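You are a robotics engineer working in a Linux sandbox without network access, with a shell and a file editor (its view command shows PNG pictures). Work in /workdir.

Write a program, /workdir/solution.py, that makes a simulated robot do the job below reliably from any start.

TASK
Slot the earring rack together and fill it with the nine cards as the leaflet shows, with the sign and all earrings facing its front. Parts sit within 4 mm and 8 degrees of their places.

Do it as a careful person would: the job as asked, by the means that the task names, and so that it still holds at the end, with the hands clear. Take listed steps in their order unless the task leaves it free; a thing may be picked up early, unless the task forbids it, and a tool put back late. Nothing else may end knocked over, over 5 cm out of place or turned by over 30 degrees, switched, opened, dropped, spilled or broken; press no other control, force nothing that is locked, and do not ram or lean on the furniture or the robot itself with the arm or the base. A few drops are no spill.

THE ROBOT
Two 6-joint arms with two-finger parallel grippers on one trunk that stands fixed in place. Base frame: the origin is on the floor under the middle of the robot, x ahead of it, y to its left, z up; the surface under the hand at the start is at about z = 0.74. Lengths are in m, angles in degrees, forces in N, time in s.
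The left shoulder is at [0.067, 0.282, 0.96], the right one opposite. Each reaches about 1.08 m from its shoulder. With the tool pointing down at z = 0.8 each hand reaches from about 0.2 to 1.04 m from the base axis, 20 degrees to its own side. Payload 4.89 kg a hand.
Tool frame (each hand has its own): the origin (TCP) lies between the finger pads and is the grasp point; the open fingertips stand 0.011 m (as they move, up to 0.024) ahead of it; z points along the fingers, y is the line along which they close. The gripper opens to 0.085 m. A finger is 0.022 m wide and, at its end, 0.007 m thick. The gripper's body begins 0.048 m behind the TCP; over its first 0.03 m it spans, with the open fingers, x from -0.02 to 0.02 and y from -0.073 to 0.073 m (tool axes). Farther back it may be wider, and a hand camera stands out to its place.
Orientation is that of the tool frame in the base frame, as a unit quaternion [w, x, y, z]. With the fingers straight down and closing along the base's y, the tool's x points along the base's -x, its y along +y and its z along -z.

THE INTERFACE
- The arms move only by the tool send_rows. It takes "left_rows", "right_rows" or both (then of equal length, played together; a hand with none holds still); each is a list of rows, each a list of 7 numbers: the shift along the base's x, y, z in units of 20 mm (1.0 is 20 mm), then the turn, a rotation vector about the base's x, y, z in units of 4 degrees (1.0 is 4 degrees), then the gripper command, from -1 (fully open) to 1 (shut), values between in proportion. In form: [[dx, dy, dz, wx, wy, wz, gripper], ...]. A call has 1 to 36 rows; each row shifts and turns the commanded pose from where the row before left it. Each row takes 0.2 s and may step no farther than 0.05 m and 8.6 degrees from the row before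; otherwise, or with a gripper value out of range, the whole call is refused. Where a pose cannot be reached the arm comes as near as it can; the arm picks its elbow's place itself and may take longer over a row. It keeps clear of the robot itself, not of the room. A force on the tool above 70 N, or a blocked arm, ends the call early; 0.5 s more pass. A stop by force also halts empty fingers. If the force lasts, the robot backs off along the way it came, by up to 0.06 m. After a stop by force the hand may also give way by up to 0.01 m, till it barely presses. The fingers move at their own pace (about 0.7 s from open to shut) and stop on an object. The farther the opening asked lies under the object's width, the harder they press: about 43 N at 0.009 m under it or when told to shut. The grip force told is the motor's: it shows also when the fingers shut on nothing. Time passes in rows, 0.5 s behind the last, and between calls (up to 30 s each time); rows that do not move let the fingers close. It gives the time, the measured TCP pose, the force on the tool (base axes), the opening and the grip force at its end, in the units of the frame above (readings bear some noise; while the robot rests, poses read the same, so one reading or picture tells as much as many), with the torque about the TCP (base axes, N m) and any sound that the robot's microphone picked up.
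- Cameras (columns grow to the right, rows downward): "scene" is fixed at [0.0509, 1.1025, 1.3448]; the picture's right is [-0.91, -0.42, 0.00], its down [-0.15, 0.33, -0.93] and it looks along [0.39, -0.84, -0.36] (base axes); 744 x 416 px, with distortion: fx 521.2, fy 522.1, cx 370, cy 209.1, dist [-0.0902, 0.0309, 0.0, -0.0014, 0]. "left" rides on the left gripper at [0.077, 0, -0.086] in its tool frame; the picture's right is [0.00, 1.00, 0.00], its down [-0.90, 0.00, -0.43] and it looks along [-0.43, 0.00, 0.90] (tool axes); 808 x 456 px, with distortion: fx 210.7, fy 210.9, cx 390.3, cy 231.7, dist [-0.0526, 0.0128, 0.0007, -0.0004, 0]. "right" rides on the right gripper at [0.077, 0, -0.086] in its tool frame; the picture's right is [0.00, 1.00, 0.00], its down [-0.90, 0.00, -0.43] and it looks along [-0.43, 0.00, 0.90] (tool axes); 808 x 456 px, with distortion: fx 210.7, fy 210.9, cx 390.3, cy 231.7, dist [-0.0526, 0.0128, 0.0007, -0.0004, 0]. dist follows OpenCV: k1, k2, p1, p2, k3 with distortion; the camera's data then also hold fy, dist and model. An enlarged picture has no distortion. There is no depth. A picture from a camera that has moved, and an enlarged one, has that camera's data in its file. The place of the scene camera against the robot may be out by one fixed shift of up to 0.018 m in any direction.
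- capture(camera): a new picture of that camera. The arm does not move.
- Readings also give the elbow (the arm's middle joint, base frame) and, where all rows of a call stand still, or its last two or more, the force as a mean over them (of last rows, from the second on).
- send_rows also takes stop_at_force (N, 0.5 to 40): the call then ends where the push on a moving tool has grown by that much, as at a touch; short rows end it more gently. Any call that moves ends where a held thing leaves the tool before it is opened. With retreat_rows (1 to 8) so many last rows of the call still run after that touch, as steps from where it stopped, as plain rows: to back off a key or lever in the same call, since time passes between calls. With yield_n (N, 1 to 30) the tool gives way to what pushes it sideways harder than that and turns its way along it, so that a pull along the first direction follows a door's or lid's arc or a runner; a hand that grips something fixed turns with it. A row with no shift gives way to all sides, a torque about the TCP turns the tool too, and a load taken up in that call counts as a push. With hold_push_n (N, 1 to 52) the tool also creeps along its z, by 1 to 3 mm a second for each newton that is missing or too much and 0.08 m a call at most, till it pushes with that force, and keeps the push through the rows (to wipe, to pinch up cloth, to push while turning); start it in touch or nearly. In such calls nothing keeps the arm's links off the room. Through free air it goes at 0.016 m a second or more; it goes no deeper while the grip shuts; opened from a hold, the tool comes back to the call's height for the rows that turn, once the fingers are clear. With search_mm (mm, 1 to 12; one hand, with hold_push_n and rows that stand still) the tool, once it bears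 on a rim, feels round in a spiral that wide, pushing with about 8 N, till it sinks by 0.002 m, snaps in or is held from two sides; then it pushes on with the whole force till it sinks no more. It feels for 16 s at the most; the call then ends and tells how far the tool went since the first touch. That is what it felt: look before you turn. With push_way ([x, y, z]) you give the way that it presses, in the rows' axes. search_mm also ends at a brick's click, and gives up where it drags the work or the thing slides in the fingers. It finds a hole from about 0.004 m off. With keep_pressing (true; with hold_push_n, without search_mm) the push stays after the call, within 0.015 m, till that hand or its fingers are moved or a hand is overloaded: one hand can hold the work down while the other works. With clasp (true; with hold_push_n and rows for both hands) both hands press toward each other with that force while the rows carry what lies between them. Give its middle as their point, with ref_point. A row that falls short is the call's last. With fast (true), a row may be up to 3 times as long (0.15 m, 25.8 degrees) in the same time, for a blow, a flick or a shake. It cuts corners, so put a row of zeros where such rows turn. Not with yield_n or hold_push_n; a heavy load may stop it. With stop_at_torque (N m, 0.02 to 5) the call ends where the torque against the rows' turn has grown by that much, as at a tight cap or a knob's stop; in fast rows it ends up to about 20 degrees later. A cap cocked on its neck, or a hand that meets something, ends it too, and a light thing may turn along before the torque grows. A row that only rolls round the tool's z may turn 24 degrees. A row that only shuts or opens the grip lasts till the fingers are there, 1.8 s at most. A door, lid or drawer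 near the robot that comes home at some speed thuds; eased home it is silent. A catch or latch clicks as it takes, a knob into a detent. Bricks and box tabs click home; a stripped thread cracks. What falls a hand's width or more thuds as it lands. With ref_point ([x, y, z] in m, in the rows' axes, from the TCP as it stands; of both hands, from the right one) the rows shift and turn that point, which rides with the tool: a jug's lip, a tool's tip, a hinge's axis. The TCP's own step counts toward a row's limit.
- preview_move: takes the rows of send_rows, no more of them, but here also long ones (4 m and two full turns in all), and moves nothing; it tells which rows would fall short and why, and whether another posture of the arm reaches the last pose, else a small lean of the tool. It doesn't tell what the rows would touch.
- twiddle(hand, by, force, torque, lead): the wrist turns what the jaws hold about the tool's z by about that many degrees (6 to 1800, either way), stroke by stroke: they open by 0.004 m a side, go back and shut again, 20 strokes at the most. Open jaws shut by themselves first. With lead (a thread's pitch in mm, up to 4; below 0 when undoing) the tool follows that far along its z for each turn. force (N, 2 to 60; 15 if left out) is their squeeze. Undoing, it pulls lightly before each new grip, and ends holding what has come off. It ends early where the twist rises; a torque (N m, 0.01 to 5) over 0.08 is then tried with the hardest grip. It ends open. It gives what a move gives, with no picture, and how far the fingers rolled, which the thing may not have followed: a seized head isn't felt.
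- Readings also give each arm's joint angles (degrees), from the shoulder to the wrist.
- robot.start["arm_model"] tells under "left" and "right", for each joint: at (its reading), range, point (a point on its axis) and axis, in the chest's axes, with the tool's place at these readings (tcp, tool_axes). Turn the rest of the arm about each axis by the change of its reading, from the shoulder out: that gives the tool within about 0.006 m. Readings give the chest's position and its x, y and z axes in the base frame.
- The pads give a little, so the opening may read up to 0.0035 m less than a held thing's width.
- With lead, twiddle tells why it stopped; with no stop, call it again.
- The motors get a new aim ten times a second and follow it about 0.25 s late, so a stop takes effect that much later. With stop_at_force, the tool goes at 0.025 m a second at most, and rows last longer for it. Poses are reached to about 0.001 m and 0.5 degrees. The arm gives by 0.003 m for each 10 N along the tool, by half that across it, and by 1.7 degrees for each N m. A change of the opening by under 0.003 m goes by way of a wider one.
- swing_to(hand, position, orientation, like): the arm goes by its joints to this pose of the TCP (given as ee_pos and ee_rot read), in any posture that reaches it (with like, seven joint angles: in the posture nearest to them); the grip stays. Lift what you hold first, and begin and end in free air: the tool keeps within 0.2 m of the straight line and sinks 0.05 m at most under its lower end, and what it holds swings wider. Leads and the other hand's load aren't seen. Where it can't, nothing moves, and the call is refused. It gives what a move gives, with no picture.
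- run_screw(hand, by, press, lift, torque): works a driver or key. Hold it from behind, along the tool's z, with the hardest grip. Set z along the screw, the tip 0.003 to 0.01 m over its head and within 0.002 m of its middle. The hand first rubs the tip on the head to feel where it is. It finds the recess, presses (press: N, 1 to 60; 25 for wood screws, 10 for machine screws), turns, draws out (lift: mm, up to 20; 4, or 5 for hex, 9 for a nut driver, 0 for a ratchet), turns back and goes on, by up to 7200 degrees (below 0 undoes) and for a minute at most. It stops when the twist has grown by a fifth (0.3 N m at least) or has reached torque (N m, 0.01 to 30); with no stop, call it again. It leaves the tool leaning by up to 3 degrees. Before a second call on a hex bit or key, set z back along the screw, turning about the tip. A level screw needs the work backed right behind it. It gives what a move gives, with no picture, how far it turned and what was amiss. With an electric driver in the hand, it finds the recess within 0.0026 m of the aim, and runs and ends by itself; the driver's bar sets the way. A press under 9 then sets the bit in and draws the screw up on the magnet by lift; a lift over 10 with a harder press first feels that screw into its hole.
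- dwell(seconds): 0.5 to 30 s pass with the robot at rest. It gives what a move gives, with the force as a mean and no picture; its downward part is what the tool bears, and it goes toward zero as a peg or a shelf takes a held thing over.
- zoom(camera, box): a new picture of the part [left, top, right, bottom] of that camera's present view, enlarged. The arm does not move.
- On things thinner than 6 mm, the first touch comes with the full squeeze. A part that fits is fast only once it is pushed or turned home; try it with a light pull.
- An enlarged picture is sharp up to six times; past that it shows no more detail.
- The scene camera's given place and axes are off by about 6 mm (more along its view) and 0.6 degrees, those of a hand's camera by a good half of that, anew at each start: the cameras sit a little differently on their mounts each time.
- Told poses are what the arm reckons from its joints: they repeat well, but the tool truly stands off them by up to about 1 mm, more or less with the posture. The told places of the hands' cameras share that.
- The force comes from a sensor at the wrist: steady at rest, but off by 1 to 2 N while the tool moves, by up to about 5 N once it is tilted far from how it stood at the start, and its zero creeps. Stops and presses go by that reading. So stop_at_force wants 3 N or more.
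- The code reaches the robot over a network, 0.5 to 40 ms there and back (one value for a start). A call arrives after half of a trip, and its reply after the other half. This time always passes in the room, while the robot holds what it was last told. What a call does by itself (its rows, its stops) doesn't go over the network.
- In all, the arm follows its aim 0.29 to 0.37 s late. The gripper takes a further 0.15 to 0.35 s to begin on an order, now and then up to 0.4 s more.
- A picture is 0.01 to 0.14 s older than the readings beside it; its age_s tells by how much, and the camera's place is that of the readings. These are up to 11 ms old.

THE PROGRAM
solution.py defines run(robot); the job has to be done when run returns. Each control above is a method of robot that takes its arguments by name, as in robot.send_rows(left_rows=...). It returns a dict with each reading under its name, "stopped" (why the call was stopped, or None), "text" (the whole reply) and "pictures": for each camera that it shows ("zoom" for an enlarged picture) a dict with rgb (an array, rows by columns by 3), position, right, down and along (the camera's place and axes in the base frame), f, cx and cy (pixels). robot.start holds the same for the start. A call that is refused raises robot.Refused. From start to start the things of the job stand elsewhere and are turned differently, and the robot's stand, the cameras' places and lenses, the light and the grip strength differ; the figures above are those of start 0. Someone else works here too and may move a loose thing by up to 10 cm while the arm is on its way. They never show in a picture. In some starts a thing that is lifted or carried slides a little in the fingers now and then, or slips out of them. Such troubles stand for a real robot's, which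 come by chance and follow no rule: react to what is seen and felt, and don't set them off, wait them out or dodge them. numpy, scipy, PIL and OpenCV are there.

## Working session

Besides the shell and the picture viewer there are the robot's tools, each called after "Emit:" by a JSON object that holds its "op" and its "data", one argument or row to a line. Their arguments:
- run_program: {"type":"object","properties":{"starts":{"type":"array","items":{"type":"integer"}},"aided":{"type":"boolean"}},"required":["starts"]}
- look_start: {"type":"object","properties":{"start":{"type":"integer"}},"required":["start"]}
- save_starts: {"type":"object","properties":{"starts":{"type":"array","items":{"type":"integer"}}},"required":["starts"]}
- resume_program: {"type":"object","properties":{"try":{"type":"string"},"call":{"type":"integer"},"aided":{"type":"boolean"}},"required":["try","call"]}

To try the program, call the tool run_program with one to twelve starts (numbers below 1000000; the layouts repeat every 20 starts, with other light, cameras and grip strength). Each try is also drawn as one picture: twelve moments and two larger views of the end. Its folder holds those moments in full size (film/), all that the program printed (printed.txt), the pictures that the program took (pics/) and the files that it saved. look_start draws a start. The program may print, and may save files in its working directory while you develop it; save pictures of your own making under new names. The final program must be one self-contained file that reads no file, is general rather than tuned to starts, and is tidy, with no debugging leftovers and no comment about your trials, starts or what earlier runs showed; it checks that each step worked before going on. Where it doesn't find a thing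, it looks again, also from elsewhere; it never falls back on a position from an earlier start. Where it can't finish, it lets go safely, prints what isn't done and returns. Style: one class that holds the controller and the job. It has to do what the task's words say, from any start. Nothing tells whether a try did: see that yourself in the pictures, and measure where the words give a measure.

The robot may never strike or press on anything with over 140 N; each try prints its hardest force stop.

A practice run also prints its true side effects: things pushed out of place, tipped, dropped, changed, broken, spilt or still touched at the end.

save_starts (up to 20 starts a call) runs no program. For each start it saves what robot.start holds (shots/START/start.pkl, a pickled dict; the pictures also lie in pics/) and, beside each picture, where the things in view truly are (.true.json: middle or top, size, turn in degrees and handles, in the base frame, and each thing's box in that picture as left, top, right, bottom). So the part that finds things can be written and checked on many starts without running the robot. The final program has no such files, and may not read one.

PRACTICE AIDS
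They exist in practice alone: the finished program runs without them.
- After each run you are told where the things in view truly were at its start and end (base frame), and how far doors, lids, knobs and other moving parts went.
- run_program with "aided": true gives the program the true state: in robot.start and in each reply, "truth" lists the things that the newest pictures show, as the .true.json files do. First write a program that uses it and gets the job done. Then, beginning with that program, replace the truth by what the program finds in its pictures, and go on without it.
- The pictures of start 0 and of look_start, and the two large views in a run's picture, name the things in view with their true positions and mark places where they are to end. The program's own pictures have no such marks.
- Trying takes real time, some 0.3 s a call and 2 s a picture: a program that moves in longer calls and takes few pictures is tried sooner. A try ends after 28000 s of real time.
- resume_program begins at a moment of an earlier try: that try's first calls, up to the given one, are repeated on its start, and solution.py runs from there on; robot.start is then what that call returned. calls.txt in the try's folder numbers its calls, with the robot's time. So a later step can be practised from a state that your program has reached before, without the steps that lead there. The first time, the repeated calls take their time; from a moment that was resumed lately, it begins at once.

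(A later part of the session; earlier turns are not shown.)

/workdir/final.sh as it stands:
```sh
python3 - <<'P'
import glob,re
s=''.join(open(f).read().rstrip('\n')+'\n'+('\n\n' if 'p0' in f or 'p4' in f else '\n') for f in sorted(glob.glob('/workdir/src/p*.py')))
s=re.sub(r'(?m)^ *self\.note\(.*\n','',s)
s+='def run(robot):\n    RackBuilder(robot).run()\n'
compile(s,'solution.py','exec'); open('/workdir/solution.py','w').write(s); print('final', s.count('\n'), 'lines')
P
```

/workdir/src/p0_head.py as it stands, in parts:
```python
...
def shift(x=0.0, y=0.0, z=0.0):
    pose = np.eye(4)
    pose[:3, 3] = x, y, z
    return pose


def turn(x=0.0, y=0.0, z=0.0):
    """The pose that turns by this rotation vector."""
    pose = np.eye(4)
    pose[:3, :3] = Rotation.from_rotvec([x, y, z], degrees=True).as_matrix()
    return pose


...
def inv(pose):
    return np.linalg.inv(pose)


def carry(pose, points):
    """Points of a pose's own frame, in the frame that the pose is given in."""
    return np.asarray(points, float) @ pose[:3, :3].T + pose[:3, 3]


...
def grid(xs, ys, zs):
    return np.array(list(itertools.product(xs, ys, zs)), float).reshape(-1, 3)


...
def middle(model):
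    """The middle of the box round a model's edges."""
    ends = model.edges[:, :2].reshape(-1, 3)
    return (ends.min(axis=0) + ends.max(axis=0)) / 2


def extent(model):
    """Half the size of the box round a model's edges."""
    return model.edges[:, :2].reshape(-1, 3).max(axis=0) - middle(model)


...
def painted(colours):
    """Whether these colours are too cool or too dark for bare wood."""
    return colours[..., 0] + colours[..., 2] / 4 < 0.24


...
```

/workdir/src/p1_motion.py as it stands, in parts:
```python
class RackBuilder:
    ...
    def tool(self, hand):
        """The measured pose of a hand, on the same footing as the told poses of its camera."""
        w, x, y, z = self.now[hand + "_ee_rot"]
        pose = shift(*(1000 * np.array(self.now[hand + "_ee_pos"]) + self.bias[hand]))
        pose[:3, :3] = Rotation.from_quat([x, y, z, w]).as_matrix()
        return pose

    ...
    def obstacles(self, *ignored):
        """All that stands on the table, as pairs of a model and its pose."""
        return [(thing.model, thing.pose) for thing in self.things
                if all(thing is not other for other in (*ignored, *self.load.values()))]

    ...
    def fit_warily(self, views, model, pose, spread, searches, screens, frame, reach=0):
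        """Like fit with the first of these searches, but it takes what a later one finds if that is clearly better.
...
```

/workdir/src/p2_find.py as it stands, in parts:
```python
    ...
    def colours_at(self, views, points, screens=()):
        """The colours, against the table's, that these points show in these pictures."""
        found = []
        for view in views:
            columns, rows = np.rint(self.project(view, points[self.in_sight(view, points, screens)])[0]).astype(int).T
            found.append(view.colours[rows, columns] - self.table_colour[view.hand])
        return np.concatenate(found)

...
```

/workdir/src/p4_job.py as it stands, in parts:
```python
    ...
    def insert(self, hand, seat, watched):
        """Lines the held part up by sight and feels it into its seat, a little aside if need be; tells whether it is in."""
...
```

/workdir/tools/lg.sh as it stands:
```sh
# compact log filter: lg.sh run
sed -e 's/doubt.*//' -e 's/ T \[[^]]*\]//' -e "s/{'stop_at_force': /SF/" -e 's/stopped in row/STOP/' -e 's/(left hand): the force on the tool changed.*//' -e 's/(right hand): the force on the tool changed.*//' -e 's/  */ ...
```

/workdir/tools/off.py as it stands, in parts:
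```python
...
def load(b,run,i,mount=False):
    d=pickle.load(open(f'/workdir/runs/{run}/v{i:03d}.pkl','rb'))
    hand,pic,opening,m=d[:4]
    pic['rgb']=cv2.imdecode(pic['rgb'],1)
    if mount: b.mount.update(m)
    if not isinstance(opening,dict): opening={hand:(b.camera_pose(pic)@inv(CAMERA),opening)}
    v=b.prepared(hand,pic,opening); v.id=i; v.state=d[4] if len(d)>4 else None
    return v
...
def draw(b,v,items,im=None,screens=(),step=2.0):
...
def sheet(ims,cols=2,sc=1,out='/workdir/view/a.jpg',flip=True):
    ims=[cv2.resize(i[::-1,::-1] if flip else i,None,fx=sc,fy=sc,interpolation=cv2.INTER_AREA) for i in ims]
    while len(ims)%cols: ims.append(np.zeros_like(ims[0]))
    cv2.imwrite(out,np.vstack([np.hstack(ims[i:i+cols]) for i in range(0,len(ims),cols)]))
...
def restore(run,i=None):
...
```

Emit:
{"op": "run_program", "data": {
  "starts": [321,322,324,325,326,328,329,330,331,335],
  "aided": true
}}

```text
start 321: the program ran to its end; ended at 1059 s after 406 calls; force stops 0; side effects: none; picture: runs/033_start321/film.png
truly, at the start (base frame, m): rack base middle [0.606, -0.118, 0.749], turned 179.0 degrees; stepped side panel middle [0.951, 0.159, 0.846], turned -125.0 degrees; stepped side panel middle [0.919, 0.115, 0.846], turned -125.0 degrees; slotted rail middle [0.55, -0.426, 0.751], turned -77.0 degrees; black earring card middle [0.644, 0.143, 0.779], turned -108.0 degrees; black earring card middle [0.659, 0.062, 0.779], turned -108.0 degrees; black earring card middle [0.742, 0.186, 0.779], turned -108.0 degrees; slotted rail middle [0.649, -0.39, 0.751], turned -90.0 degrees; white earring card middle [0.667, 0.211, 0.779], turned -108.0 degrees; white earring card middle [0.682, 0.131, 0.779], turned -108.0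 degrees; white earring card middle [0.697, 0.05, 0.779], turned -108.0 degrees; slotted rail middle [0.727, -0.44, 0.751], turned -90.0 degrees; brown earring card middle [0.621, 0.075, 0.779], turned -108.0 degrees; brown earring card middle [0.705, 0.199, 0.779], turned -108.0 degrees; brown earring card middle [0.72, 0.118, 0.779], turned -108.0 degrees; green sign middle [0.803, -0.347, 0.769], turned -90.0 degrees
truly, at the end (base frame, m): rack base middle [0.606, -0.118, 0.749], turned 179.0 degrees; stepped side panel middle [0.521, -0.117, 0.846], turned 179.0 degrees; stepped side panel middle [0.691, -0.119, 0.846], turned 179.0 degrees; slotted rail middle [0.607, -0.07, 0.782], turned 179.0 degrees; black earring card middle [0.543, -0.065, 0.815], turned 179.0 degrees; black earring card middle [0.672, -0.066, 0.815], turned 179.0 degrees; black earring card middle [0.607, -0.066, 0.815], turned 179.0 degrees; slotted rail middle [0.606, -0.15, 0.842], turned 179.0 degrees; white earring card middle [0.671, -0.107, 0.845], turned 179.0 degrees; white earring card middle [0.543, -0.105, 0.845], turned 179.0 degrees; white earring card middle [0.607, -0.107, 0.845], turned 179.0 degrees; slotted rail middle [0.607, -0.11, 0.812], turned 179.0 degrees; brown earring card middle [0.606, -0.147, 0.875], turned 179.0 degrees; brown earring card middle [0.542, -0.145, 0.875], turned 179.0 degrees; brown earring card middle [0.671, -0.147, 0.875], turned 179.0 degrees; green sign middle [0.41, 0.084, 0.742], turned -130.0 degrees
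GAVE UP sign the front of the sign was not seen call 400
Not finished: the front of the sign was not seen. Not in place: sign.
t 1058.7 pics 131 real 1363

start 322: the program ran to its end; ended at 638 s after 221 calls; force stops 0; side effects: none; picture: runs/033_start322/film.png
truly, at the start (base frame, m): rack base middle [0.607, -0.076, 0.749], turned 93.0 degrees; stepped side panel middle [0.847, 0.22, 0.846], turned -109.0 degrees; stepped side panel middle [0.829, 0.169, 0.846], turned -109.0 degrees; slotted rail middle [0.475, -0.304, 0.751], turned -13.0 degrees; black earring card middle [0.511, 0.189, 0.779], turned -91.0 degrees; black earring card middle [0.55, 0.117, 0.779], turned -91.0 degrees; black earring card middle [0.592, 0.26, 0.779], turned -91.0 degrees; slotted rail middle [0.63, -0.399, 0.751], turned -85.0 degrees; white earring card middle [0.512, 0.261, 0.779], turned -91.0 degrees; white earring card middle [0.551, 0.189, 0.779], turned -91.0 degrees; white earring card middle [0.59, 0.116, 0.779], turned -91.0 degrees; slotted rail middle [0.689, -0.48, 0.751], turned -91.0 degrees; brown earring card middle [0.51, 0.117, 0.779], turned -91.0 degrees; brown earring card middle [0.552, 0.261, 0.779], turned -91.0 degrees; brown earring card middle [0.591, 0.188, 0.779], turned -91.0 degrees; green sign middle [0.814, -0.414, 0.769], turned -89.0 degrees
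truly, at the end (base frame, m): rack base middle [0.607, -0.076, 0.749], turned 93.0 degrees; stepped side panel middle [0.602, 0.009, 0.846], turned 93.0 degrees; stepped side panel middle [0.611, -0.161, 0.846], turned 93.0 degrees; slotted rail middle [0.655, -0.074, 0.782], turned -87.0 degrees; black earring card middle [0.656, -0.01, 0.815], turned 93.0 degrees; black earring card middle [0.658, -0.074, 0.815], turned 93.0 degrees; black earring card middle [0.632, -0.049, 0.822], turned 127.0 degrees; slotted rail middle [0.615, -0.076, 0.812], turned -87.0 degrees; white earring card middle [0.512, 0.261, 0.779], turned -91.0 degrees; white earring card middle [0.551, 0.189, 0.779], turned -91.0 degrees; white earring card middle [0.59, 0.116, 0.779], turned -91.0 degrees; slotted rail middle [0.575, -0.078, 0.842], turned -87.0 degrees; brown earring card middle [0.51, 0.117, 0.779], turned -91.0 degrees; brown earring card middle [0.552, 0.261, 0.779], turned -91.0 degrees; brown earring card middle [0.591, 0.188, 0.779], turned -91.0 degrees; green sign middle [0.814, -0.414, 0.769], turned -89.0 degrees
GAVE UP black card no hand gets at the black card call 219
Not finished: no hand gets at the black card. Not in place: black card, white card, brown card, sign.
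t 638.5 pics 72 real 826

start 324: the program ran to its end; ended at 1260 s after 443 calls; force stops 0; side effects: none; picture: runs/033_start324/film.png
truly, at the start (base frame, m): rack base middle [0.618, -0.118, 0.749], turned 12.0 degrees; stepped side panel middle [0.831, 0.116, 0.846], turned -97.0 degrees; stepped side panel middle [0.824, 0.063, 0.846], turned -97.0 degrees; slotted rail middle [0.47, -0.489, 0.751], turned -51.0 degrees; black earring card middle [0.463, 0.164, 0.779], turned -119.0 degrees; black earring card middle [0.463, 0.081, 0.779], turned -119.0 degrees; black earring card middle [0.568, 0.188, 0.779], turned -119.0 degrees; slotted rail middle [0.398, -0.229, 0.751], turned -120.0 degrees; white earring card middle [0.498, 0.226, 0.779], turned -119.0 degrees; white earring card middle [0.498, 0.144, 0.779], turned -119.0 degrees; white earring card middle [0.498, 0.062, 0.779], turned -119.0 degrees; slotted rail middle [0.585, -0.386, 0.751], turned -90.0 degrees; brown earring card middle [0.428, 0.101, 0.779], turned -119.0 degrees; brown earring card middle [0.533, 0.207, 0.779], turned -119.0 degrees; brown earring card middle [0.533, 0.125, 0.779], turned -119.0 degrees; green sign middle [0.7, -0.387, 0.769], turned -80.0 degrees
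truly, at the end (base frame, m): rack base middle [0.618, -0.118, 0.749], turned 12.0 degrees; stepped side panel middle [0.701, -0.1, 0.846], turned 12.0 degrees; stepped side panel middle [0.535, -0.136, 0.846], turned 12.0 degrees; slotted rail middle [0.629, -0.165, 0.782], turned 12.0 degrees; black earring card middle [0.63, -0.168, 0.815], turned 12.0 degrees; black earring card middle [0.693, -0.155, 0.815], turned 12.0 degrees; black earring card middle [0.567, -0.183, 0.815], turned 12.0 degrees; slotted rail middle [0.611, -0.087, 0.842], turned -168.0 degrees; white earring card middle [0.559, -0.143, 0.845], turned 13.0 degrees; white earring card middle [0.684, -0.115, 0.845], turned 13.0 degrees; white earring card middle [0.621, -0.129, 0.845], turned 13.0 degrees; slotted rail middle [0.62, -0.126, 0.812], turned -167.0 degrees; brown earring card middle [0.612, -0.09, 0.875], turned 12.0 degrees; brown earring card middle [0.55, -0.104, 0.875], turned 12.0 degrees; brown earring card middle [0.675, -0.077, 0.875], turned 12.0 degrees; green sign middle [0.606, -0.059, 0.941], turned 12.0 degrees
The rack is put together and holds all nine cards.
t 1260.2 pics 140 real 1565

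start 325: the program ran to its end; ended at 1180 s after 448 calls; force stops 0; side effects: none; picture: runs/033_start325/film.png
truly, at the start (base frame, m): rack base middle [0.483, 0.022, 0.749], turned -39.0 degrees; stepped side panel middle [0.847, 0.195, 0.846], turned -113.0 degrees; stepped side panel middle [0.826, 0.145, 0.846], turned -113.0 degrees; slotted rail middle [0.435, -0.278, 0.751], turned -73.0 degrees; black earring card middle [0.491, 0.287, 0.779], turned -71.0 degrees; black earring card middle [0.552, 0.232, 0.779], turned -71.0 degrees; black earring card middle [0.543, 0.382, 0.779], turned -71.0 degrees; slotted rail middle [0.551, -0.277, 0.751], turned -106.0 degrees; white earring card middle [0.468, 0.355, 0.779], turned -71.0 degrees; white earring card middle [0.529, 0.3, 0.779], turned -71.0 degrees; white earring card middle [0.59, 0.245, 0.779], turned -71.0 degrees; slotted rail middle [0.622, -0.272, 0.751], turned -90.0 degrees; brown earring card middle [0.515, 0.219, 0.779], turned -71.0 degrees; brown earring card middle [0.506, 0.369, 0.779], turned -71.0 degrees; brown earring card middle [0.567, 0.314, 0.779], turned -71.0 degrees; green sign middle [0.698, -0.214, 0.769], turned -81.0 degrees
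truly, at the end (base frame, m): rack base middle [0.484, 0.022, 0.749], turned -39.0 degrees; stepped side panel middle [0.549, -0.031, 0.846], turned -39.0 degrees; stepped side panel middle [0.418, 0.076, 0.846], turned -39.0 degrees; slotted rail middle [0.479, 0.016, 0.812], turned -39.0 degrees; black earring card middle [0.451, -0.018, 0.815], turned -39.0 degrees; black earring card middle [0.401, 0.023, 0.815], turned -39.0 degrees; black earring card middle [0.5, -0.059, 0.815], turned -39.0 degrees; slotted rail middle [0.453, -0.015, 0.782], turned 141.0 degrees; white earring card middle [0.526, -0.028, 0.845], turned -39.0 degrees; white earring card middle [0.426, 0.054, 0.845], turned -39.0 degrees; white earring card middle [0.476, 0.013, 0.845], turned -39.0 degrees; slotted rail middle [0.504, 0.047, 0.842], turned 141.0 degrees; brown earring card middle [0.501, 0.044, 0.875], turned -39.0 degrees; brown earring card middle [0.551, 0.003, 0.875], turned -39.0 degrees; brown earring card middle [0.452, 0.085, 0.875], turned -39.0 degrees; green sign middle [0.521, 0.069, 0.941], turned -39.0 degrees
The rack is put together and holds all nine cards.
t 1180.4 pics 154 real 1537

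start 326: the program ran to its end; ended at 1287 s after 452 calls; force stops 0; side effects: none; picture: runs/033_start326/film.png
truly, at the start (base frame, m): rack base middle [0.575, 0.014, 0.749], turned 52.0 degrees; stepped side panel middle [0.791, 0.259, 0.846], turned -84.0 degrees; stepped side panel middle [0.797, 0.205, 0.846], turned -84.0 degrees; slotted rail middle [0.516, -0.295, 0.751], turned 107.0 degrees; black earring card middle [0.507, 0.303, 0.779], turned -110.0 degrees; black earring card middle [0.519, 0.222, 0.779], turned -110.0 degrees; black earring card middle [0.607, 0.343, 0.779], turned -110.0 degrees; slotted rail middle [0.627, -0.272, 0.751], turned -93.0 degrees; white earring card middle [0.531, 0.371, 0.779], turned -110.0 degrees; white earring card middle [0.544, 0.29, 0.779], turned -110.0 degrees; white earring card middle [0.557, 0.208, 0.779], turned -110.0 degrees; slotted rail middle [0.695, -0.274, 0.751], turned -94.0 degrees; brown earring card middle [0.482, 0.236, 0.779], turned -110.0 degrees; brown earring card middle [0.569, 0.357, 0.779], turned -110.0 degrees; brown earring card middle [0.582, 0.276, 0.779], turned -110.0 degrees; green sign middle [0.777, -0.145, 0.769], turned -91.0 degrees
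truly, at the end (base frame, m): rack base middle [0.575, 0.014, 0.749], turned 52.0 degrees; stepped side panel middle [0.627, 0.081, 0.846], turned 52.0 degrees; stepped side panel middle [0.523, -0.054, 0.846], turned 52.0 degrees; slotted rail middle [0.613, -0.015, 0.782], turned 53.0 degrees; black earring card middle [0.616, -0.018, 0.815], turned 53.0 degrees; black earring card middle [0.655, 0.033, 0.815], turned 53.0 degrees; black earring card middle [0.577, -0.068, 0.815], turned 53.0 degrees; slotted rail middle [0.55, 0.033, 0.842], turned 53.0 degrees; white earring card middle [0.545, -0.044, 0.845], turned 53.0 degrees; white earring card middle [0.623, 0.058, 0.845], turned 52.0 degrees; white earring card middle [0.584, 0.007, 0.845], turned 53.0 degrees; slotted rail middle [0.581, 0.009, 0.812], turned -127.0 degrees; brown earring card middle [0.552, 0.031, 0.875], turned 53.0 degrees; brown earring card middle [0.514, -0.02, 0.875], turned 53.0 degrees; brown earring card middle [0.591, 0.082, 0.875], turned 52.0 degrees; green sign middle [0.527, 0.051, 0.941], turned 53.0 degrees
The rack is put together and holds all nine cards.
t 1287.4 pics 148 real 1547

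start 328: the program ran to its end; ended at 840 s after 336 calls; force stops 0; side effects: none; picture: runs/033_start328/film.png
truly, at the start (base frame, m): rack base middle [0.662, -0.071, 0.749], turned 102.0 degrees; stepped side panel middle [0.908, 0.114, 0.846], turned -56.0 degrees; stepped side panel middle [0.937, 0.069, 0.846], turned -56.0 degrees; slotted rail middle [0.615, -0.352, 0.751], turned -70.0 degrees; black earring card middle [0.592, 0.233, 0.779], turned -114.0 degrees; black earring card middle [0.6, 0.151, 0.779], turned -114.0 degrees; black earring card middle [0.695, 0.266, 0.779], turned -114.0 degrees; slotted rail middle [0.47, -0.258, 0.751], turned 67.0 degrees; white earring card middle [0.621, 0.299, 0.779], turned -114.0 degrees; white earring card middle [0.629, 0.217, 0.779], turned -114.0 degrees; white earring card middle [0.636, 0.135, 0.779], turned -114.0 degrees; slotted rail middle [0.718, -0.367, 0.751], turned -84.0 degrees; brown earring card middle [0.563, 0.167, 0.779], turned -114.0 degrees; brown earring card middle [0.658, 0.282, 0.779], turned -114.0 degrees; brown earring card middle [0.665, 0.2, 0.779], turned -114.0 degrees; green sign middle [0.798, -0.404, 0.769], turned -84.0 degrees
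truly, at the end (base frame, m): rack base middle [0.662, -0.071, 0.749], turned 102.0 degrees; stepped side panel middle [0.643, 0.012, 0.846], turned 102.0 degrees; stepped side panel middle [0.68, -0.154, 0.846], turned 102.0 degrees; slotted rail middle [0.63, -0.078, 0.842], turned -78.0 degrees; black earring card middle [0.712, -0.06, 0.815], turned 102.0 degrees; black earring card middle [0.698, 0.002, 0.815], turned 102.0 degrees; black earring card middle [0.726, -0.122, 0.815], turned 102.0 degrees; slotted rail middle [0.709, -0.061, 0.782], turned 102.0 degrees; white earring card middle [0.686, -0.132, 0.845], turned 102.0 degrees; white earring card middle [0.673, -0.069, 0.845], turned 102.0 degrees; white earring card middle [0.659, -0.006, 0.845], turned 102.0 degrees; slotted rail middle [0.67, -0.07, 0.812], turned -78.0 degrees; brown earring card middle [0.62, -0.015, 0.875], turned 102.0 degrees; brown earring card middle [0.647, -0.14, 0.875], turned 102.0 degrees; brown earring card middle [0.634, -0.078, 0.875], turned 102.0 degrees; green sign middle [0.603, -0.084, 0.941], turned 102.0 degrees
The rack is put together and holds all nine cards.
t 839.7 pics 102 real 1087

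start 329: the program ran to its end; ended at 490 s after 159 calls; force stops 0; side effects: none; picture: runs/033_start329/film.png
truly, at the start (base frame, m): rack base middle [0.484, -0.057, 0.749], turned 98.0 degrees; stepped side panel middle [0.872, 0.286, 0.846], turned -83.0 degrees; stepped side panel middle [0.878, 0.232, 0.846], turned -83.0 degrees; slotted rail middle [0.467, -0.312, 0.751], turned -109.0 degrees; black earring card middle [0.661, 0.288, 0.779], turned -82.0 degrees; black earring card middle [0.71, 0.222, 0.779], turned -82.0 degrees; black earring card middle [0.731, 0.37, 0.779], turned -82.0 degrees; slotted rail middle [0.662, -0.227, 0.751], turned -82.0 degrees; white earring card middle [0.651, 0.36, 0.779], turned -82.0 degrees; white earring card middle [0.701, 0.294, 0.779], turned -82.0 degrees; white earring card middle [0.75, 0.228, 0.779], turned -82.0 degrees; slotted rail middle [0.719, -0.221, 0.751], turned -92.0 degrees; brown earring card middle [0.671, 0.217, 0.779], turned -82.0 degrees; brown earring card middle [0.691, 0.365, 0.779], turned -82.0 degrees; brown earring card middle [0.74, 0.299, 0.779], turned -82.0 degrees; green sign middle [0.819, -0.238, 0.769], turned -91.0 degrees
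truly, at the end (base frame, m): rack base middle [0.484, -0.057, 0.749], turned 98.0 degrees; stepped side panel middle [0.472, 0.027, 0.846], turned 98.0 degrees; stepped side panel middle [0.496, -0.141, 0.846], turned 98.0 degrees; slotted rail middle [0.436, 0.154, 0.751], turned 153.0 degrees; black earring card middle [0.661, 0.288, 0.779], turned -82.0 degrees; black earring card middle [0.71, 0.222, 0.779], turned -82.0 degrees; black earring card middle [0.731, 0.37, 0.779], turned -82.0 degrees; slotted rail middle [0.662, -0.227, 0.751], turned -82.0 degrees; white earring card middle [0.651, 0.36, 0.779], turned -82.0 degrees; white earring card middle [0.701, 0.294, 0.779], turned -82.0 degrees; white earring card middle [0.75, 0.228, 0.779], turned -82.0 degrees; slotted rail middle [0.719, -0.221, 0.751], turned -92.0 degrees; brown earring card middle [0.671, 0.217, 0.779], turned -82.0 degrees; brown earring card middle [0.691, 0.365, 0.779], turned -82.0 degrees; brown earring card middle [0.74, 0.299, 0.779], turned -82.0 degrees; green sign middle [0.819, -0.238, 0.769], turned -91.0 degrees
GAVE UP rail the rail was not made out in the fingers call 153
Not finished: the rail was not made out in the fingers. Not in place: rail, black card, white card, brown card, sign.
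t 489.6 pics 59 real 700

start 330: the program ran to its end; ended at 1323 s after 469 calls; force stops 0; side effects: none; picture: runs/033_start330/film.png
truly, at the start (base frame, m): rack base middle [0.412, -0.017, 0.749], turned -79.0 degrees; stepped side panel middle [0.718, 0.344, 0.846], turned -122.0 degrees; stepped side panel middle [0.69, 0.298, 0.846], turned -122.0 degrees; slotted rail middle [0.453, -0.342, 0.751], turned -78.0 degrees; black earring card middle [0.462, 0.331, 0.779], turned -104.0 degrees; black earring card middle [0.484, 0.252, 0.779], turned -104.0 degrees; black earring card middle [0.557, 0.382, 0.779], turned -104.0 degrees; slotted rail middle [0.59, -0.31, 0.751], turned -84.0 degrees; white earring card middle [0.479, 0.401, 0.779], turned -104.0 degrees; white earring card middle [0.501, 0.322, 0.779], turned -104.0 degrees; white earring card middle [0.523, 0.243, 0.779], turned -104.0 degrees; slotted rail middle [0.723, 0.047, 0.751], turned 76.0 degrees; brown earring card middle [0.445, 0.261, 0.779], turned -104.0 degrees; brown earring card middle [0.518, 0.392, 0.779], turned -104.0 degrees; brown earring card middle [0.54, 0.312, 0.779], turned -104.0 degrees; green sign middle [0.681, -0.285, 0.769], turned -77.0 degrees
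truly, at the end (base frame, m): rack base middle [0.412, -0.017, 0.749], turned -79.0 degrees; stepped side panel middle [0.396, 0.067, 0.846], turned -79.0 degrees; stepped side panel middle [0.428, -0.1, 0.846], turned -79.0 degrees; slotted rail middle [0.365, -0.025, 0.782], turned 101.0 degrees; black earring card middle [0.361, -0.026, 0.815], turned -79.0 degrees; black earring card middle [0.349, 0.037, 0.815], turned -79.0 degrees; black earring card middle [0.373, -0.089, 0.815], turned -79.0 degrees; slotted rail middle [0.404, -0.018, 0.812], turned 101.0 degrees; white earring card middle [0.413, -0.081, 0.845], turned -79.0 degrees; white earring card middle [0.388, 0.045, 0.845], turned -79.0 degrees; white earring card middle [0.401, -0.018, 0.845], turned -79.0 degrees; slotted rail middle [0.444, -0.011, 0.842], turned 101.0 degrees; brown earring card middle [0.44, -0.011, 0.875], turned -79.0 degrees; brown earring card middle [0.452, -0.074, 0.875], turned -79.0 degrees; brown earring card middle [0.428, 0.051, 0.875], turned -79.0 degrees; green sign middle [0.471, -0.005, 0.941], turned -79.0 degrees
The rack is put together and holds all nine cards.
t 1322.5 pics 158 real 1699

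start 331: the program ran to its end; ended at 650 s after 215 calls; force stops 0; side effects: none; picture: runs/033_start331/film.png
truly, at the start (base frame, m): rack base middle [0.567, -0.029, 0.749], turned 23.0 degrees; stepped side panel middle [0.735, 0.307, 0.846], turned -87.0 degrees; stepped side panel middle [0.738, 0.253, 0.846], turned -87.0 degrees; slotted rail middle [0.367, -0.328, 0.751], turned -51.0 degrees; black earring card middle [0.383, 0.229, 0.779], turned -87.0 degrees; black earring card middle [0.426, 0.159, 0.779], turned -87.0 degrees; black earring card middle [0.459, 0.305, 0.779], turned -87.0 degrees; slotted rail middle [0.509, -0.316, 0.751], turned -73.0 degrees; white earring card middle [0.379, 0.301, 0.779], turned -87.0 degrees; white earring card middle [0.423, 0.231, 0.779], turned -87.0 degrees; white earring card middle [0.466, 0.161, 0.779], turned -87.0 degrees; slotted rail middle [0.594, -0.285, 0.751], turned -83.0 degrees; brown earring card middle [0.386, 0.157, 0.779], turned -87.0 degrees; brown earring card middle [0.419, 0.303, 0.779], turned -87.0 degrees; brown earring card middle [0.463, 0.233, 0.779], turned -87.0 degrees; green sign middle [0.698, -0.335, 0.769], turned -80.0 degrees
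truly, at the end (base frame, m): rack base middle [0.567, -0.029, 0.749], turned 23.0 degrees; stepped side panel middle [0.646, 0.004, 0.846], turned 23.0 degrees; stepped side panel middle [0.489, -0.062, 0.846], turned 23.0 degrees; slotted rail middle [0.571, -0.037, 0.812], turned -157.0 degrees; black earring card middle [0.423, 0.174, 0.761], turned -90.0 degrees; black earring card middle [0.646, -0.052, 0.815], turned 23.0 degrees; black earring card middle [0.459, 0.305, 0.779], turned -87.0 degrees; slotted rail middle [0.586, -0.074, 0.782], turned -157.0 degrees; white earring card middle [0.379, 0.301, 0.779], turned -87.0 degrees; white earring card middle [0.422, 0.231, 0.779], turned -87.0 degrees; white earring card middle [0.466, 0.161, 0.779], turned -87.0 degrees; slotted rail middle [0.555, 0.0, 0.842], turned -157.0 degrees; brown earring card middle [0.386, 0.157, 0.779], turned -87.0 degrees; brown earring card middle [0.419, 0.303, 0.779], turned -87.0 degrees; brown earring card middle [0.462, 0.233, 0.779], turned -87.0 degrees; green sign middle [0.698, -0.335, 0.769], turned -80.0 degrees
GAVE UP black card no hand gets at the black card call 213
Not finished: no hand gets at the black card. Not in place: black card, white card, brown card, sign.
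t 649.8 pics 68 real 826

start 335: the program ran to its end; ended at 1266 s after 454 calls; force stops 0; side effects: none; picture: runs/033_start335/film.png
truly, at the start (base frame, m): rack base middle [0.661, -0.029, 0.749], turned -167.0 degrees; stepped side panel middle [0.917, 0.171, 0.846], turned -124.0 degrees; stepped side panel middle [0.887, 0.126, 0.846], turned -124.0 degrees; slotted rail middle [0.551, -0.31, 0.751], turned -121.0 degrees; black earring card middle [0.537, 0.223, 0.779], turned -79.0 degrees; black earring card middle [0.59, 0.16, 0.779], turned -79.0 degrees; black earring card middle [0.602, 0.309, 0.779], turned -79.0 degrees; slotted rail middle [0.669, -0.364, 0.751], turned -90.0 degrees; white earring card middle [0.524, 0.294, 0.779], turned -79.0 degrees; white earring card middle [0.576, 0.231, 0.779], turned -79.0 degrees; white earring card middle [0.629, 0.167, 0.779], turned -79.0 degrees; slotted rail middle [0.717, -0.274, 0.751], turned -89.0 degrees; brown earring card middle [0.551, 0.153, 0.779], turned -79.0 degrees; brown earring card middle [0.563, 0.301, 0.779], turned -79.0 degrees; brown earring card middle [0.616, 0.238, 0.779], turned -79.0 degrees; green sign middle [0.793, -0.297, 0.769], turned -91.0 degrees
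truly, at the end (base frame, m): rack base middle [0.661, -0.029, 0.749], turned -167.0 degrees; stepped side panel middle [0.744, -0.01, 0.846], turned -167.0 degrees; stepped side panel middle [0.578, -0.048, 0.846], turned -167.0 degrees; slotted rail middle [0.668, -0.061, 0.842], turned -167.0 degrees; black earring card middle [0.65, 0.021, 0.815], turned -167.0 degrees; black earring card middle [0.712, 0.035, 0.815], turned -167.0 degrees; black earring card middle [0.587, 0.006, 0.815], turned -168.0 degrees; slotted rail middle [0.659, -0.022, 0.812], turned -167.0 degrees; white earring card middle [0.597, -0.033, 0.845], turned -167.0 degrees; white earring card middle [0.721, -0.004, 0.845], turned -167.0 degrees; white earring card middle [0.658, -0.018, 0.845], turned -167.0 degrees; slotted rail middle [0.65, 0.017, 0.782], turned -167.0 degrees; brown earring card middle [0.667, -0.057, 0.875], turned -167.0 degrees; brown earring card middle [0.605, -0.072, 0.875], turned -167.0 degrees; brown earring card middle [0.73, -0.043, 0.875], turned -167.0 degrees; green sign middle [0.401, 0.123, 0.742], turned 153.0 degrees
GAVE UP sign the front of the sign was not seen call 448
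Not finished: the front of the sign was not seen. Not in place: sign.
t 1266.2 pics 148 real 1562
```

```bash
cd /workdir && sh final.sh; for r in 321 335; do sh tools/lg.sh 033_start$r | grep -E "SETBACK|HUNT|LOCATE|NUDGE|HANDOVER|EXAMINE|TURNS|FORCED|TRUTH green|PICK sign" | awk '/PICK sign/{f=1} f{print}' | cut -c1-170; done; sh tools/lg.sh 033_start329 | grep -E "SETBACK|HUNT|LOCATE|NUDGE|HANDOVER|EXAMINE|TURNS|FORCED|TRUTH|PICK" | awk '/PICK rail/{f=1} f{print}' | cut -c1-170;  for r in 321 335 329; do sh tools/lg.sh 033_start$r | grep -B1 EXAMINE | grep -o "v \[[0-9]*" | tr '\n' ' '; echo; done
```

```text
final 1826 lines
[348 t879] PICK sign [804.48 -345.3 747.03] right tip [10. 0. 23.] z [-0. 0. -1.] w 4 world z [0. 0. -1.]
[354 t897] FORCED DROP sign [734.44 -295.41 1001.86]
[355 t902] TRUTH green sign [718. -297. 742.] -113.0 90
[357 t905] SETBACK the sign slipped out of the fingers
[367 t930] HUNT sign [(0.52, 1.0, array([719., -296., 742.])), (0.41, 1.0, array([719., -296., 742.])), (0.39, 0.61, array([723., -287., 742.]))] 1.4146030147870383
[367 t930] TURNS [0.08 0.38 0.3 0.6 ] [0.79 0.79 1. 1. ]
[367 t930] LOCATE sign [719. -295.84 742. ] y [0. -0. 1.] z [-0.92 0.4 0. ] False False
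[367 t930] PICK sign [740.1 -304.97 742. ] right tip [-45. -3.75 23. ] z [0. -1. 0.] w 46 world z [-0. 0. -1.]
[378 t983] EXAMINE sign 0.98 [0.12 -0.04 -0.54 -0.02 -0.09 0.46]
[378 t983] TURNS [0.17 0.08 0.28 0.33] [0.82 0.82 0.98 0.98]
[378 t983] SETBACK the front of the sign was not seen
[382 t992] EXAMINE sign 1.0 [-1.46 -0.08 1.13 -0.95 0.09 -0.19]
[382 t992] TURNS [0.1 0.19 0.26 0.43] [0.89 0.89 1. 1. ]
[382 t992] SETBACK the front of the sign was not seen
[387 t1007] EXAMINE sign 0.96 [0.61 0.21 -0.35 1.14 -0.1 -0.05]
[387 t1007] TURNS [-0.01 -0.06 -0. 0. ] [0.64 0.64 0.67 0.67]
[387 t1007] SETBACK the front of the sign was not seen
[391 t1012] EXAMINE sign 0.93 [0.11 -0.19 0.58 -0.24 -0.24 -0.07]
[391 t1012] TURNS [0.09 0.39 0.17 0.59] [0.83 0.83 0.93 0.93]
[391 t1012] SETBACK the front of the sign was not seen
[396 t1026] EXAMINE sign 0.81 [-18.09 0. -0.83 -1.06 -4.32 -0.19]
[396 t1026] TURNS [0.03 0.08 0.03 0.2 ] [0.76 0.76 0.78 0.78]
[396 t1026] SETBACK the front of the sign was not seen
[397 t1032] TRUTH green sign [399. -51. 867.] -132.0 65
[400 t1040] EXAMINE sign 0.59 [17.63 -0.36 0.41 0.47 -0.88 0.17]
[400 t1040] TURNS [-0.18 0.12 0.06 0.48] [0.55 0.55 0.81 0.81]
[400 t1040] SETBACK the front of the sign was not seen
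[404 t1052] TRUTH green sign [410. 84. 742.] -130.0 90
[321 t796] PICK sign [792.27 -298.23 746.43] right tip [10. 0. 23.] z [-0. 0. -1.] w 4 world z [0. 0. -1.]
[327 t810] TRUTH green sign [854. -297. 742.] -92.0 90
[327 t810] SETBACK the sign slipped out of the fingers
[339 t847] HUNT sign [(0.29, 0.84, array([854., -297., 745.])), (0.25, 0.75, array([853., -293., 745.])), (0.27, 0.63, array([851., -300., 754.]))] 1.0395065040039502
[339 t847] TURNS [0.38 0.08 0.44 0.14] [0.78 0.78 0.84 0.84]
[339 t847] LOCATE sign [853.5 -297.17 744.57] y [-0.1 0.02 0.99] z [-0.99 0.04 -0.1 ] False False
[339 t847] NUDGE right [853.5 -424.94 741.8 ] [0. 138. 0.] z [0. -0. -1.] y [0. 1. 0.]
[342 t872] TRUTH green sign [854. -287. 742.] -92.0 90
[355 t905] HUNT sign [(0.39, 0.98, array([853., -287., 743.])), (0.3, 0.98, array([853., -287., 743.])), (0.27, 0.84, array([854., -287., 745.]))] 1.2695885171761385
[355 t905] TURNS [0.41 0.11 0.58 0.27] [0.81 0.81 0.98 0.98]
[355 t905] LOCATE sign [853.7 -287.38 742. ] y [0. 0. 1.] z [-1. 0.03 0. ] False False
[355 t905] NUDGE right [853.7 -421.64 743.96] [0. 138. 0.] z [0. -0.31 -0.95] y [0. 0.95 -0.31]
[358 t930] TRUTH green sign [854. -261. 742.] -92.0 90
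[370 t957] HUNT sign [(0.44, 0.99, array([853., -262., 742.])), (0.35, 0.29, array([794., -299., 769.]))] 1.3296963037276754
[370 t957] TURNS [0.42 0.12 0.59 0.28] [0.82 0.82 0.99 0.99]
[370 t957] LOCATE sign [853.27 -261.74 742. ] y [0. 0. 1.] z [-1. 0.03 0. ] False False
[370 t957] NUDGE right [853.27 -396.02 743.96] [0. 138. 0.] z [0. -0.31 -0.95] y [0. 0.95 -0.31]
[373 t984] TRUTH green sign [854. -209. 742.] -92.0 90
[384 t1011] HUNT sign [(0.46, 1.0, array([854., -210., 743.])), (0.35, 1.0, array([854., -210., 743.])), (0.31, 0.65, array([854., -201., 743.]))] 1.3550182964120592
[384 t1011] TURNS [0.45 0.15 0.59 0.29] [0.85 0.85 1. 1. ]
[384 t1011] LOCATE sign [853.61 -210.19 742. ] y [0. 0. 1.] z [-1. 0.03 0. ] False False
[384 t1011] NUDGE right [853.61 -344.55 743.96] [0. 138. 0.] z [0. -0.31 -0.95] y [0. 0.95 -0.31]
[387 t1042] TRUTH green sign [854. -118. 742.] -92.0 90
[400 t1077] HUNT sign [(0.46, 1.0, array([854., -119., 743.])), (0.39, 1.0, array([854., -119., 743.])), (0.35, 0.66, array([854., -110., 742.]))] 1.3421346773119534
[400 t1077] TURNS [0.14 0.44 0.3 0.6 ] [0.84 0.84 1. 1. ]
[400 t1077] LOCATE sign [853.85 -119.27 742. ] y [-0. 0. 1.] z [-1. 0.03 -0. ] False False
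[400 t1077] NUDGE right [853.85 -253.66 743.96] [0. 98. 0.] z [0. -0.31 -0.95] y [0. 0.95 -0.31]
[403 t1110] TRUTH green sign [854. -48. 742.] -92.0 90
[415 t1140] HUNT sign [(0.5, 1.0, array([854., -49., 743.])), (0.41, 1.0, array([854., -49., 743.])), (0.35, 0.63, array([854., -39., 743.]))] 1.3836954763302436
[415 t1140] TURNS [0.11 0.41 0.28 0.59] [0.82 0.82 1. 1. ]
[415 t1140] LOCATE sign [854.15 -48.38 742. ] y [-0. 0. 1.] z [-1. 0.03 -0. ] False False
[415 t1140] PICK sign [877.13 -49.13 742. ] right tip [-45. -3.75 23. ] z [0. -1. 0.] w 46 world z [0. -0. -1.]
[425 t1194] EXAMINE sign 0.9 [-0.15 -0.38 1.08 -0.1 -0.1 -0.07]
[425 t1194] TURNS [0.15 0.21 0.07 0.22] [0.87 0.87 0.88 0.88]
[425 t1194] SETBACK the front of the sign was not seen
[429 t1200] EXAMINE sign 0.98 [-0.23 -0.07 -0.48 0.86 -0.28 0.01]
[429 t1200] TURNS [0.2 0.21 0.08 0.2 ] [0.92 0.92 0.96 0.96]
[429 t1200] SETBACK the front of the sign was not seen
[433 t1208] EXAMINE sign 0.93 [-2.71 0.4 0.08 0.15 0.07 0.1 ]
[433 t1208] TURNS [0.15 0.18 0.04 0.16] [0.89 0.89 0.89 0.89]
[433 t1208] SETBACK the front of the sign was not seen
[439 t1227] EXAMINE sign 0.94 [3.39 -0.2 -0.76 -0.12 -3.17 0.03]
[439 t1227] TURNS [-0.07 -0.08 0.16 0.27] [0.79 0.79 0.89 0.89]
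[439 t1227] SETBACK the front of the sign was not seen
[443 t1232] EXAMINE sign 0.98 [-1.8 0.05 1.31 0.06 0.61 0.13]
[443 t1232] TURNS [0.07 0.16 0.27 0.48] [0.89 0.89 0.98 0.98]
[443 t1232] SETBACK the front of the sign was not seen
[448 t1247] EXAMINE sign 0.92 [-0.06 -0.44 0.73 0.73 0.04 0.22]
[448 t1247] TURNS [-0.07 0.01 0.18 0.35] [0.73 0.73 0.92 0.92]
[448 t1247] SETBACK the front of the sign was not seen
[452 t1260] TRUTH green sign [401. 123. 742.] 153.0 90
[83 t223] PICK rail [466.65 -312.05 739.96] right tip [0. 0. 7.] z [0. 0. -1.] w 22 world z [0. -0. -1.]
[90 t249] FORCED DROP rail [509.2 -142.78 971.58]
[91 t254] TRUTH slotted rail [544. -194. 796.] -52.0 143
[93 t257] SETBACK the rail slipped out of the fingers
[103 t282] HUNT rail [(0.35, 0.08, array([531., -50., 781.])), (0.35, 0.08, array([531., -50., 781.])), (0.11, 0.27, array([518., -156., 809.]))] 0
[113 t322] HUNT rail [(0.16, 0.8, array([543., -194., 797.])), (0.14, 0.5, array([543., -194., 797.])), (0.15, 0.41, array([535., -175., 794.]))] 0.8627793400871511
[123 t367] HUNT rail [(0.15, 0.81, array([543., -194., 796.])), (0.14, 0.6, array([540., -197., 797.])), (0.13, 0.53, array([559., -222., 785.]))] 0.8627793400871511
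[123 t367] TURNS [0.39 0.4 0.54 0.53 0.53 0.3 0.31 0.52] [0.5 0.5 0.8 0.8 0.85 0.4 0.4 0.85]
[123 t367] LOCATE rail [543.07 -194.3 796.58] y [0.21 0.57 -0.8 ] z [-0.79 -0.38 -0.48] False False
[123 t367] PICK rail [552.21 -189.98 802.06] right tip [-51.74 3.02 11.5 ] z [-0.5 0.87 -0. ] w 23 world z [0.46 0.13 -0.88]
[132 t407] EXAMINE rail 0.38 [2.39 0.11 -5.44 0.2 -3.53 0.43]
[132 t407] TURNS [0.31 0.31 0.26 0.38 0.11 0.18 0.12 0.05] [0.49 0.49 0.39 0.39 0.18 0.21 0.21 0.18]
[132 t407] SETBACK the rail was not made out in the fingers
[136 t416] EXAMINE rail 0.49 [2.23 0.23 -7.27 -0.15 -3.11 0.86]
[136 t416] TURNS [0.35 0.35 0.35 0.47 0.14 0.18 0.12 0.09] [0.57 0.57 0.5 0.5 0.21 0.21 0.21 0.21]
[136 t416] SETBACK the rail was not made out in the fingers
[140 t429] EXAMINE rail 0.3 [0.05 0.6 -2.79 -0.46 0.28 0.29]
[140 t429] TURNS [0.37 0.37 0.18 0.3 0.31 0.4 0.34 0.25] [0.7 0.7 0.29 0.29 0.38 0.5 0.5 0.38]
[140 t429] SETBACK the rail was not made out in the fingers
[144 t437] EXAMINE rail 0.45 [2.16 -0.2 -5.74 0.31 -2.94 0.61]
[144 t437] TURNS [0.31 0.31 0.32 0.44 0.05 0.19 0.13 -0.01] [0.47 0.47 0.46 0.46 0.11 0.22 0.22 0.11]
[144 t437] SETBACK the rail was not made out in the fingers
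[148 t442] EXAMINE rail 0.44 [1.14 0.06 -4.37 0.55 -1.75 0.54]
[148 t442] TURNS [0.38 0.38 0.32 0.44 0.17 0.26 0.2 0.11] [0.67 0.67 0.46 0.46 0.24 0.29 0.29 0.24]
[148 t442] SETBACK the rail was not made out in the fingers
[153 t462] EXAMINE rail 0.47 [1.42 -0.06 -7.78 -0.3 -0.78 1.24]
[153 t462] TURNS [0.34 0.34 0.34 0.46 0.03 0.15 0.09 -0.02] [0.52 0.52 0.48 0.48 0.1 0.15 0.15 0.1 ]
[153 t462] SETBACK the rail was not made out in the fingers
[157 t482] TRUTH slotted rail [436. 154. 751.] 153.0 90
v [82 v [120 v [122 v [124 v [126 v [128 v [130 
v [137 v [139 v [141 v [143 v [145 v [147 
v [48 v [50 v [52 v [54 v [56 v [58 
```

```bash
cd /workdir/tools && cat > /tmp/o.py <<'P'
import sys; sys.path.insert(0,'/workdir/tools')
from off import *
ims=[]
for run,i in [('033_start321',120),('033_start321',122),('033_start321',126),('033_start335',137),('033_start335',139),('033_start335',141),('033_start329',48),('033_start329',52),('033_start329',53)]:
    b,v=restore(run,i); h,p=next((h,p) for h,p in b.load.items() if p is not None)
    pose=v.tools[h]@p.held
    im=draw(b,v,[(p.model,pose)],step=8)
    if p.kind=='sign':
        for y in (-2.2,2.2):
            c=b.colours_at([v],carry(pose,grid(range(-72,73,12),[y],(13,37))),[(p.model,pose)])
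            if len(c): print(run,i,y,len(c),np.median(c,axis=0),painted(c).mean())
    ims.append(im)
sheet(ims,3,0.66)
P
python3 /tmp/o.py
```

```text
033_start321 120 -2.2 10 [0.47 0.04 0.23] 0.0
033_start321 120 2.2 21 [0.38 0.03 0.18] 0.0
033_start321 122 -2.2 21 [0.46 0.05 0.3 ] 0.0
033_start321 122 2.2 10 [0.35 0.02 0.06] 0.1
033_start321 126 2.2 20 [0.6  0.09 0.44] 0.0
033_start335 137 -2.2 21 [0.57 0.04 0.31] 0.0
033_start335 137 2.2 10 [0.38 0.04 0.14] 0.5
033_start335 139 -2.2 21 [0.37 0.03 0.33] 0.0
033_start335 139 2.2 10 [0.41 0.04 0.35] 0.0
033_start335 141 -2.2 21 [0.6  0.06 0.02] 0.047619047619047616
033_start335 141 2.2 11 [0.52 0.04 0.09] 0.09090909090909091
```

View /workdir/view/a.jpg

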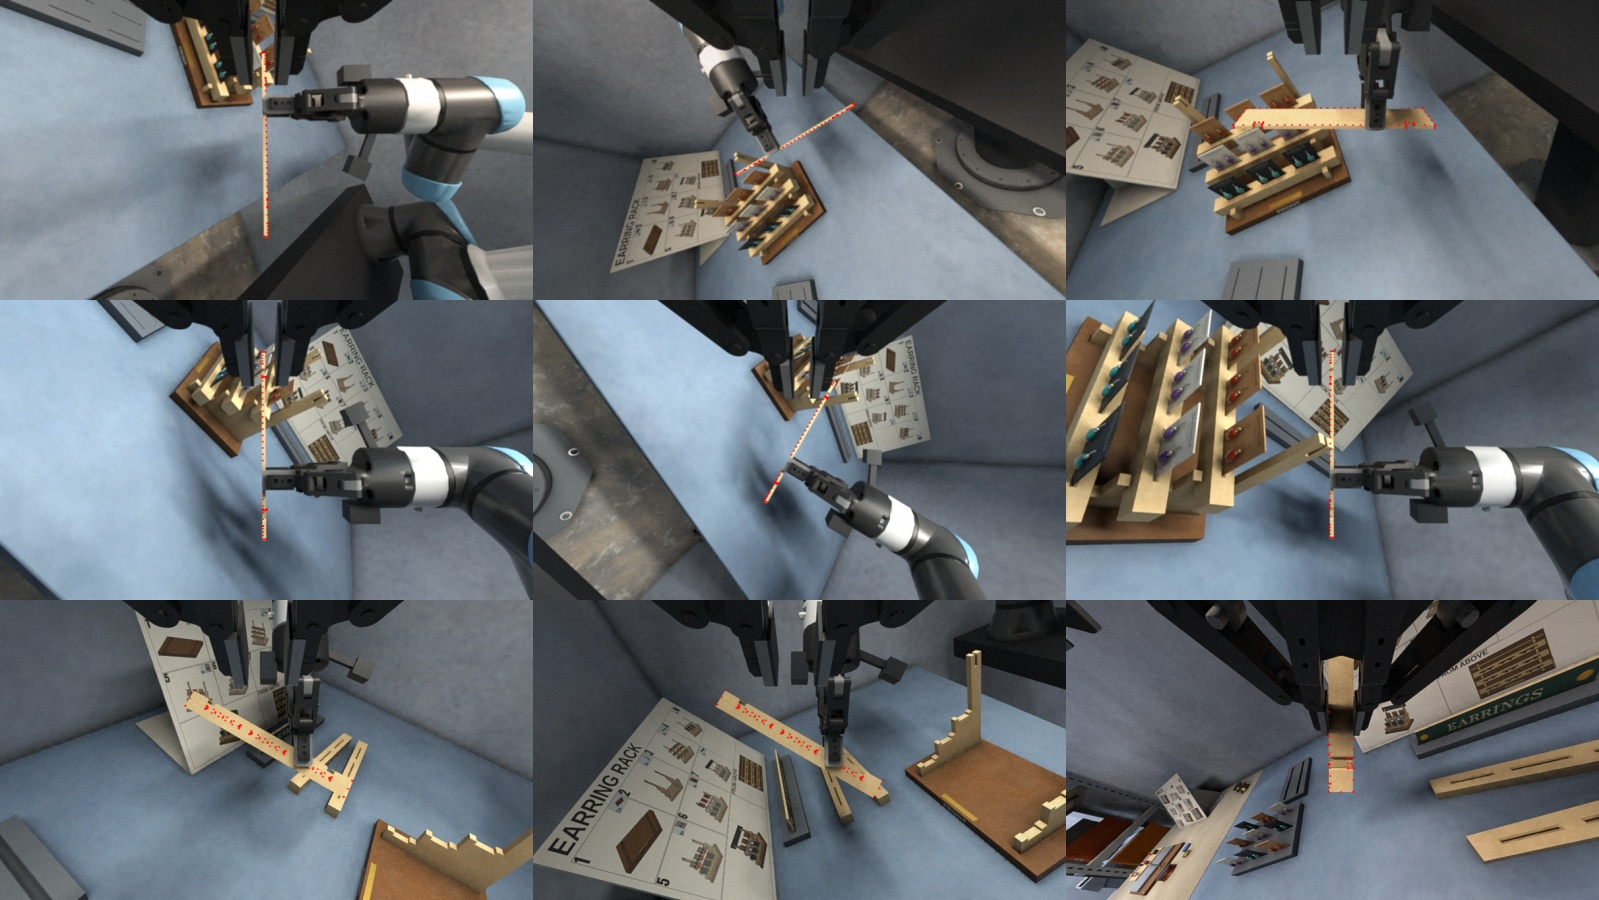

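```bash
cd /workdir/tools && cat > /tmp/o.py <<'P'
import sys; sys.path.insert(0,'/workdir/tools')
from off import *
ims=[]
run='033_start329'
for i in (48,50,54,58):
    b,v=restore(run,i); h,p=next((h,p) for h,p in b.load.items() if p is not None)
    v2=load(b,run,i+1,True); tool=v.tools[h]; pivot=shift(*middle(p.model))
    held=p.held@pivot@turn(x=180)@inv(pivot); size=np.linalg.norm(extent(p.model))
    fit=b.fit_warily([v,v2],p.model,tool@held,(4, 1, 5, 1.5, 6, 1.5),(None, (5, 0, 8, 0, 8, 0), (12, 0, 18, 0, 25, 0)), b.obstacles(), tool @ shift(z=18), size)
    print(i,fit.match,fit.samples,fit.moved,[ (round(float(f.match),2),f.samples) for f in (b.fit([w],p.model,fit.pose,[.01]*6,None,b.obstacles()) for w in (v,v2))])
    ims.append(draw(b,v,[(p.model,fit.pose)],step=8))
sheet(ims,2,1)
P
python3 /tmp/o.py
```

```text
48 0.6170212765957447 47 [ 0.43 -0.93 -2.05 -0.02  1.58 -0.16] [(0.5, 16), (0.66, 32)]
50 0.7380952380952381 42 [ 0.4  -0.47 -3.59 -0.27  1.2  -0.15] [(0.58, 9), (0.72, 32)]
54 0.6666666666666666 48 [ 0.51 -0.99 -2.6  -0.27  1.37 -0.46] [(0.5, 16), (0.78, 32)]
58 0.75 48 [ 0.61 -0.27 -3.05  0.08 -0.6  -0.19] [(0.75, 16), (0.72, 32)]
```

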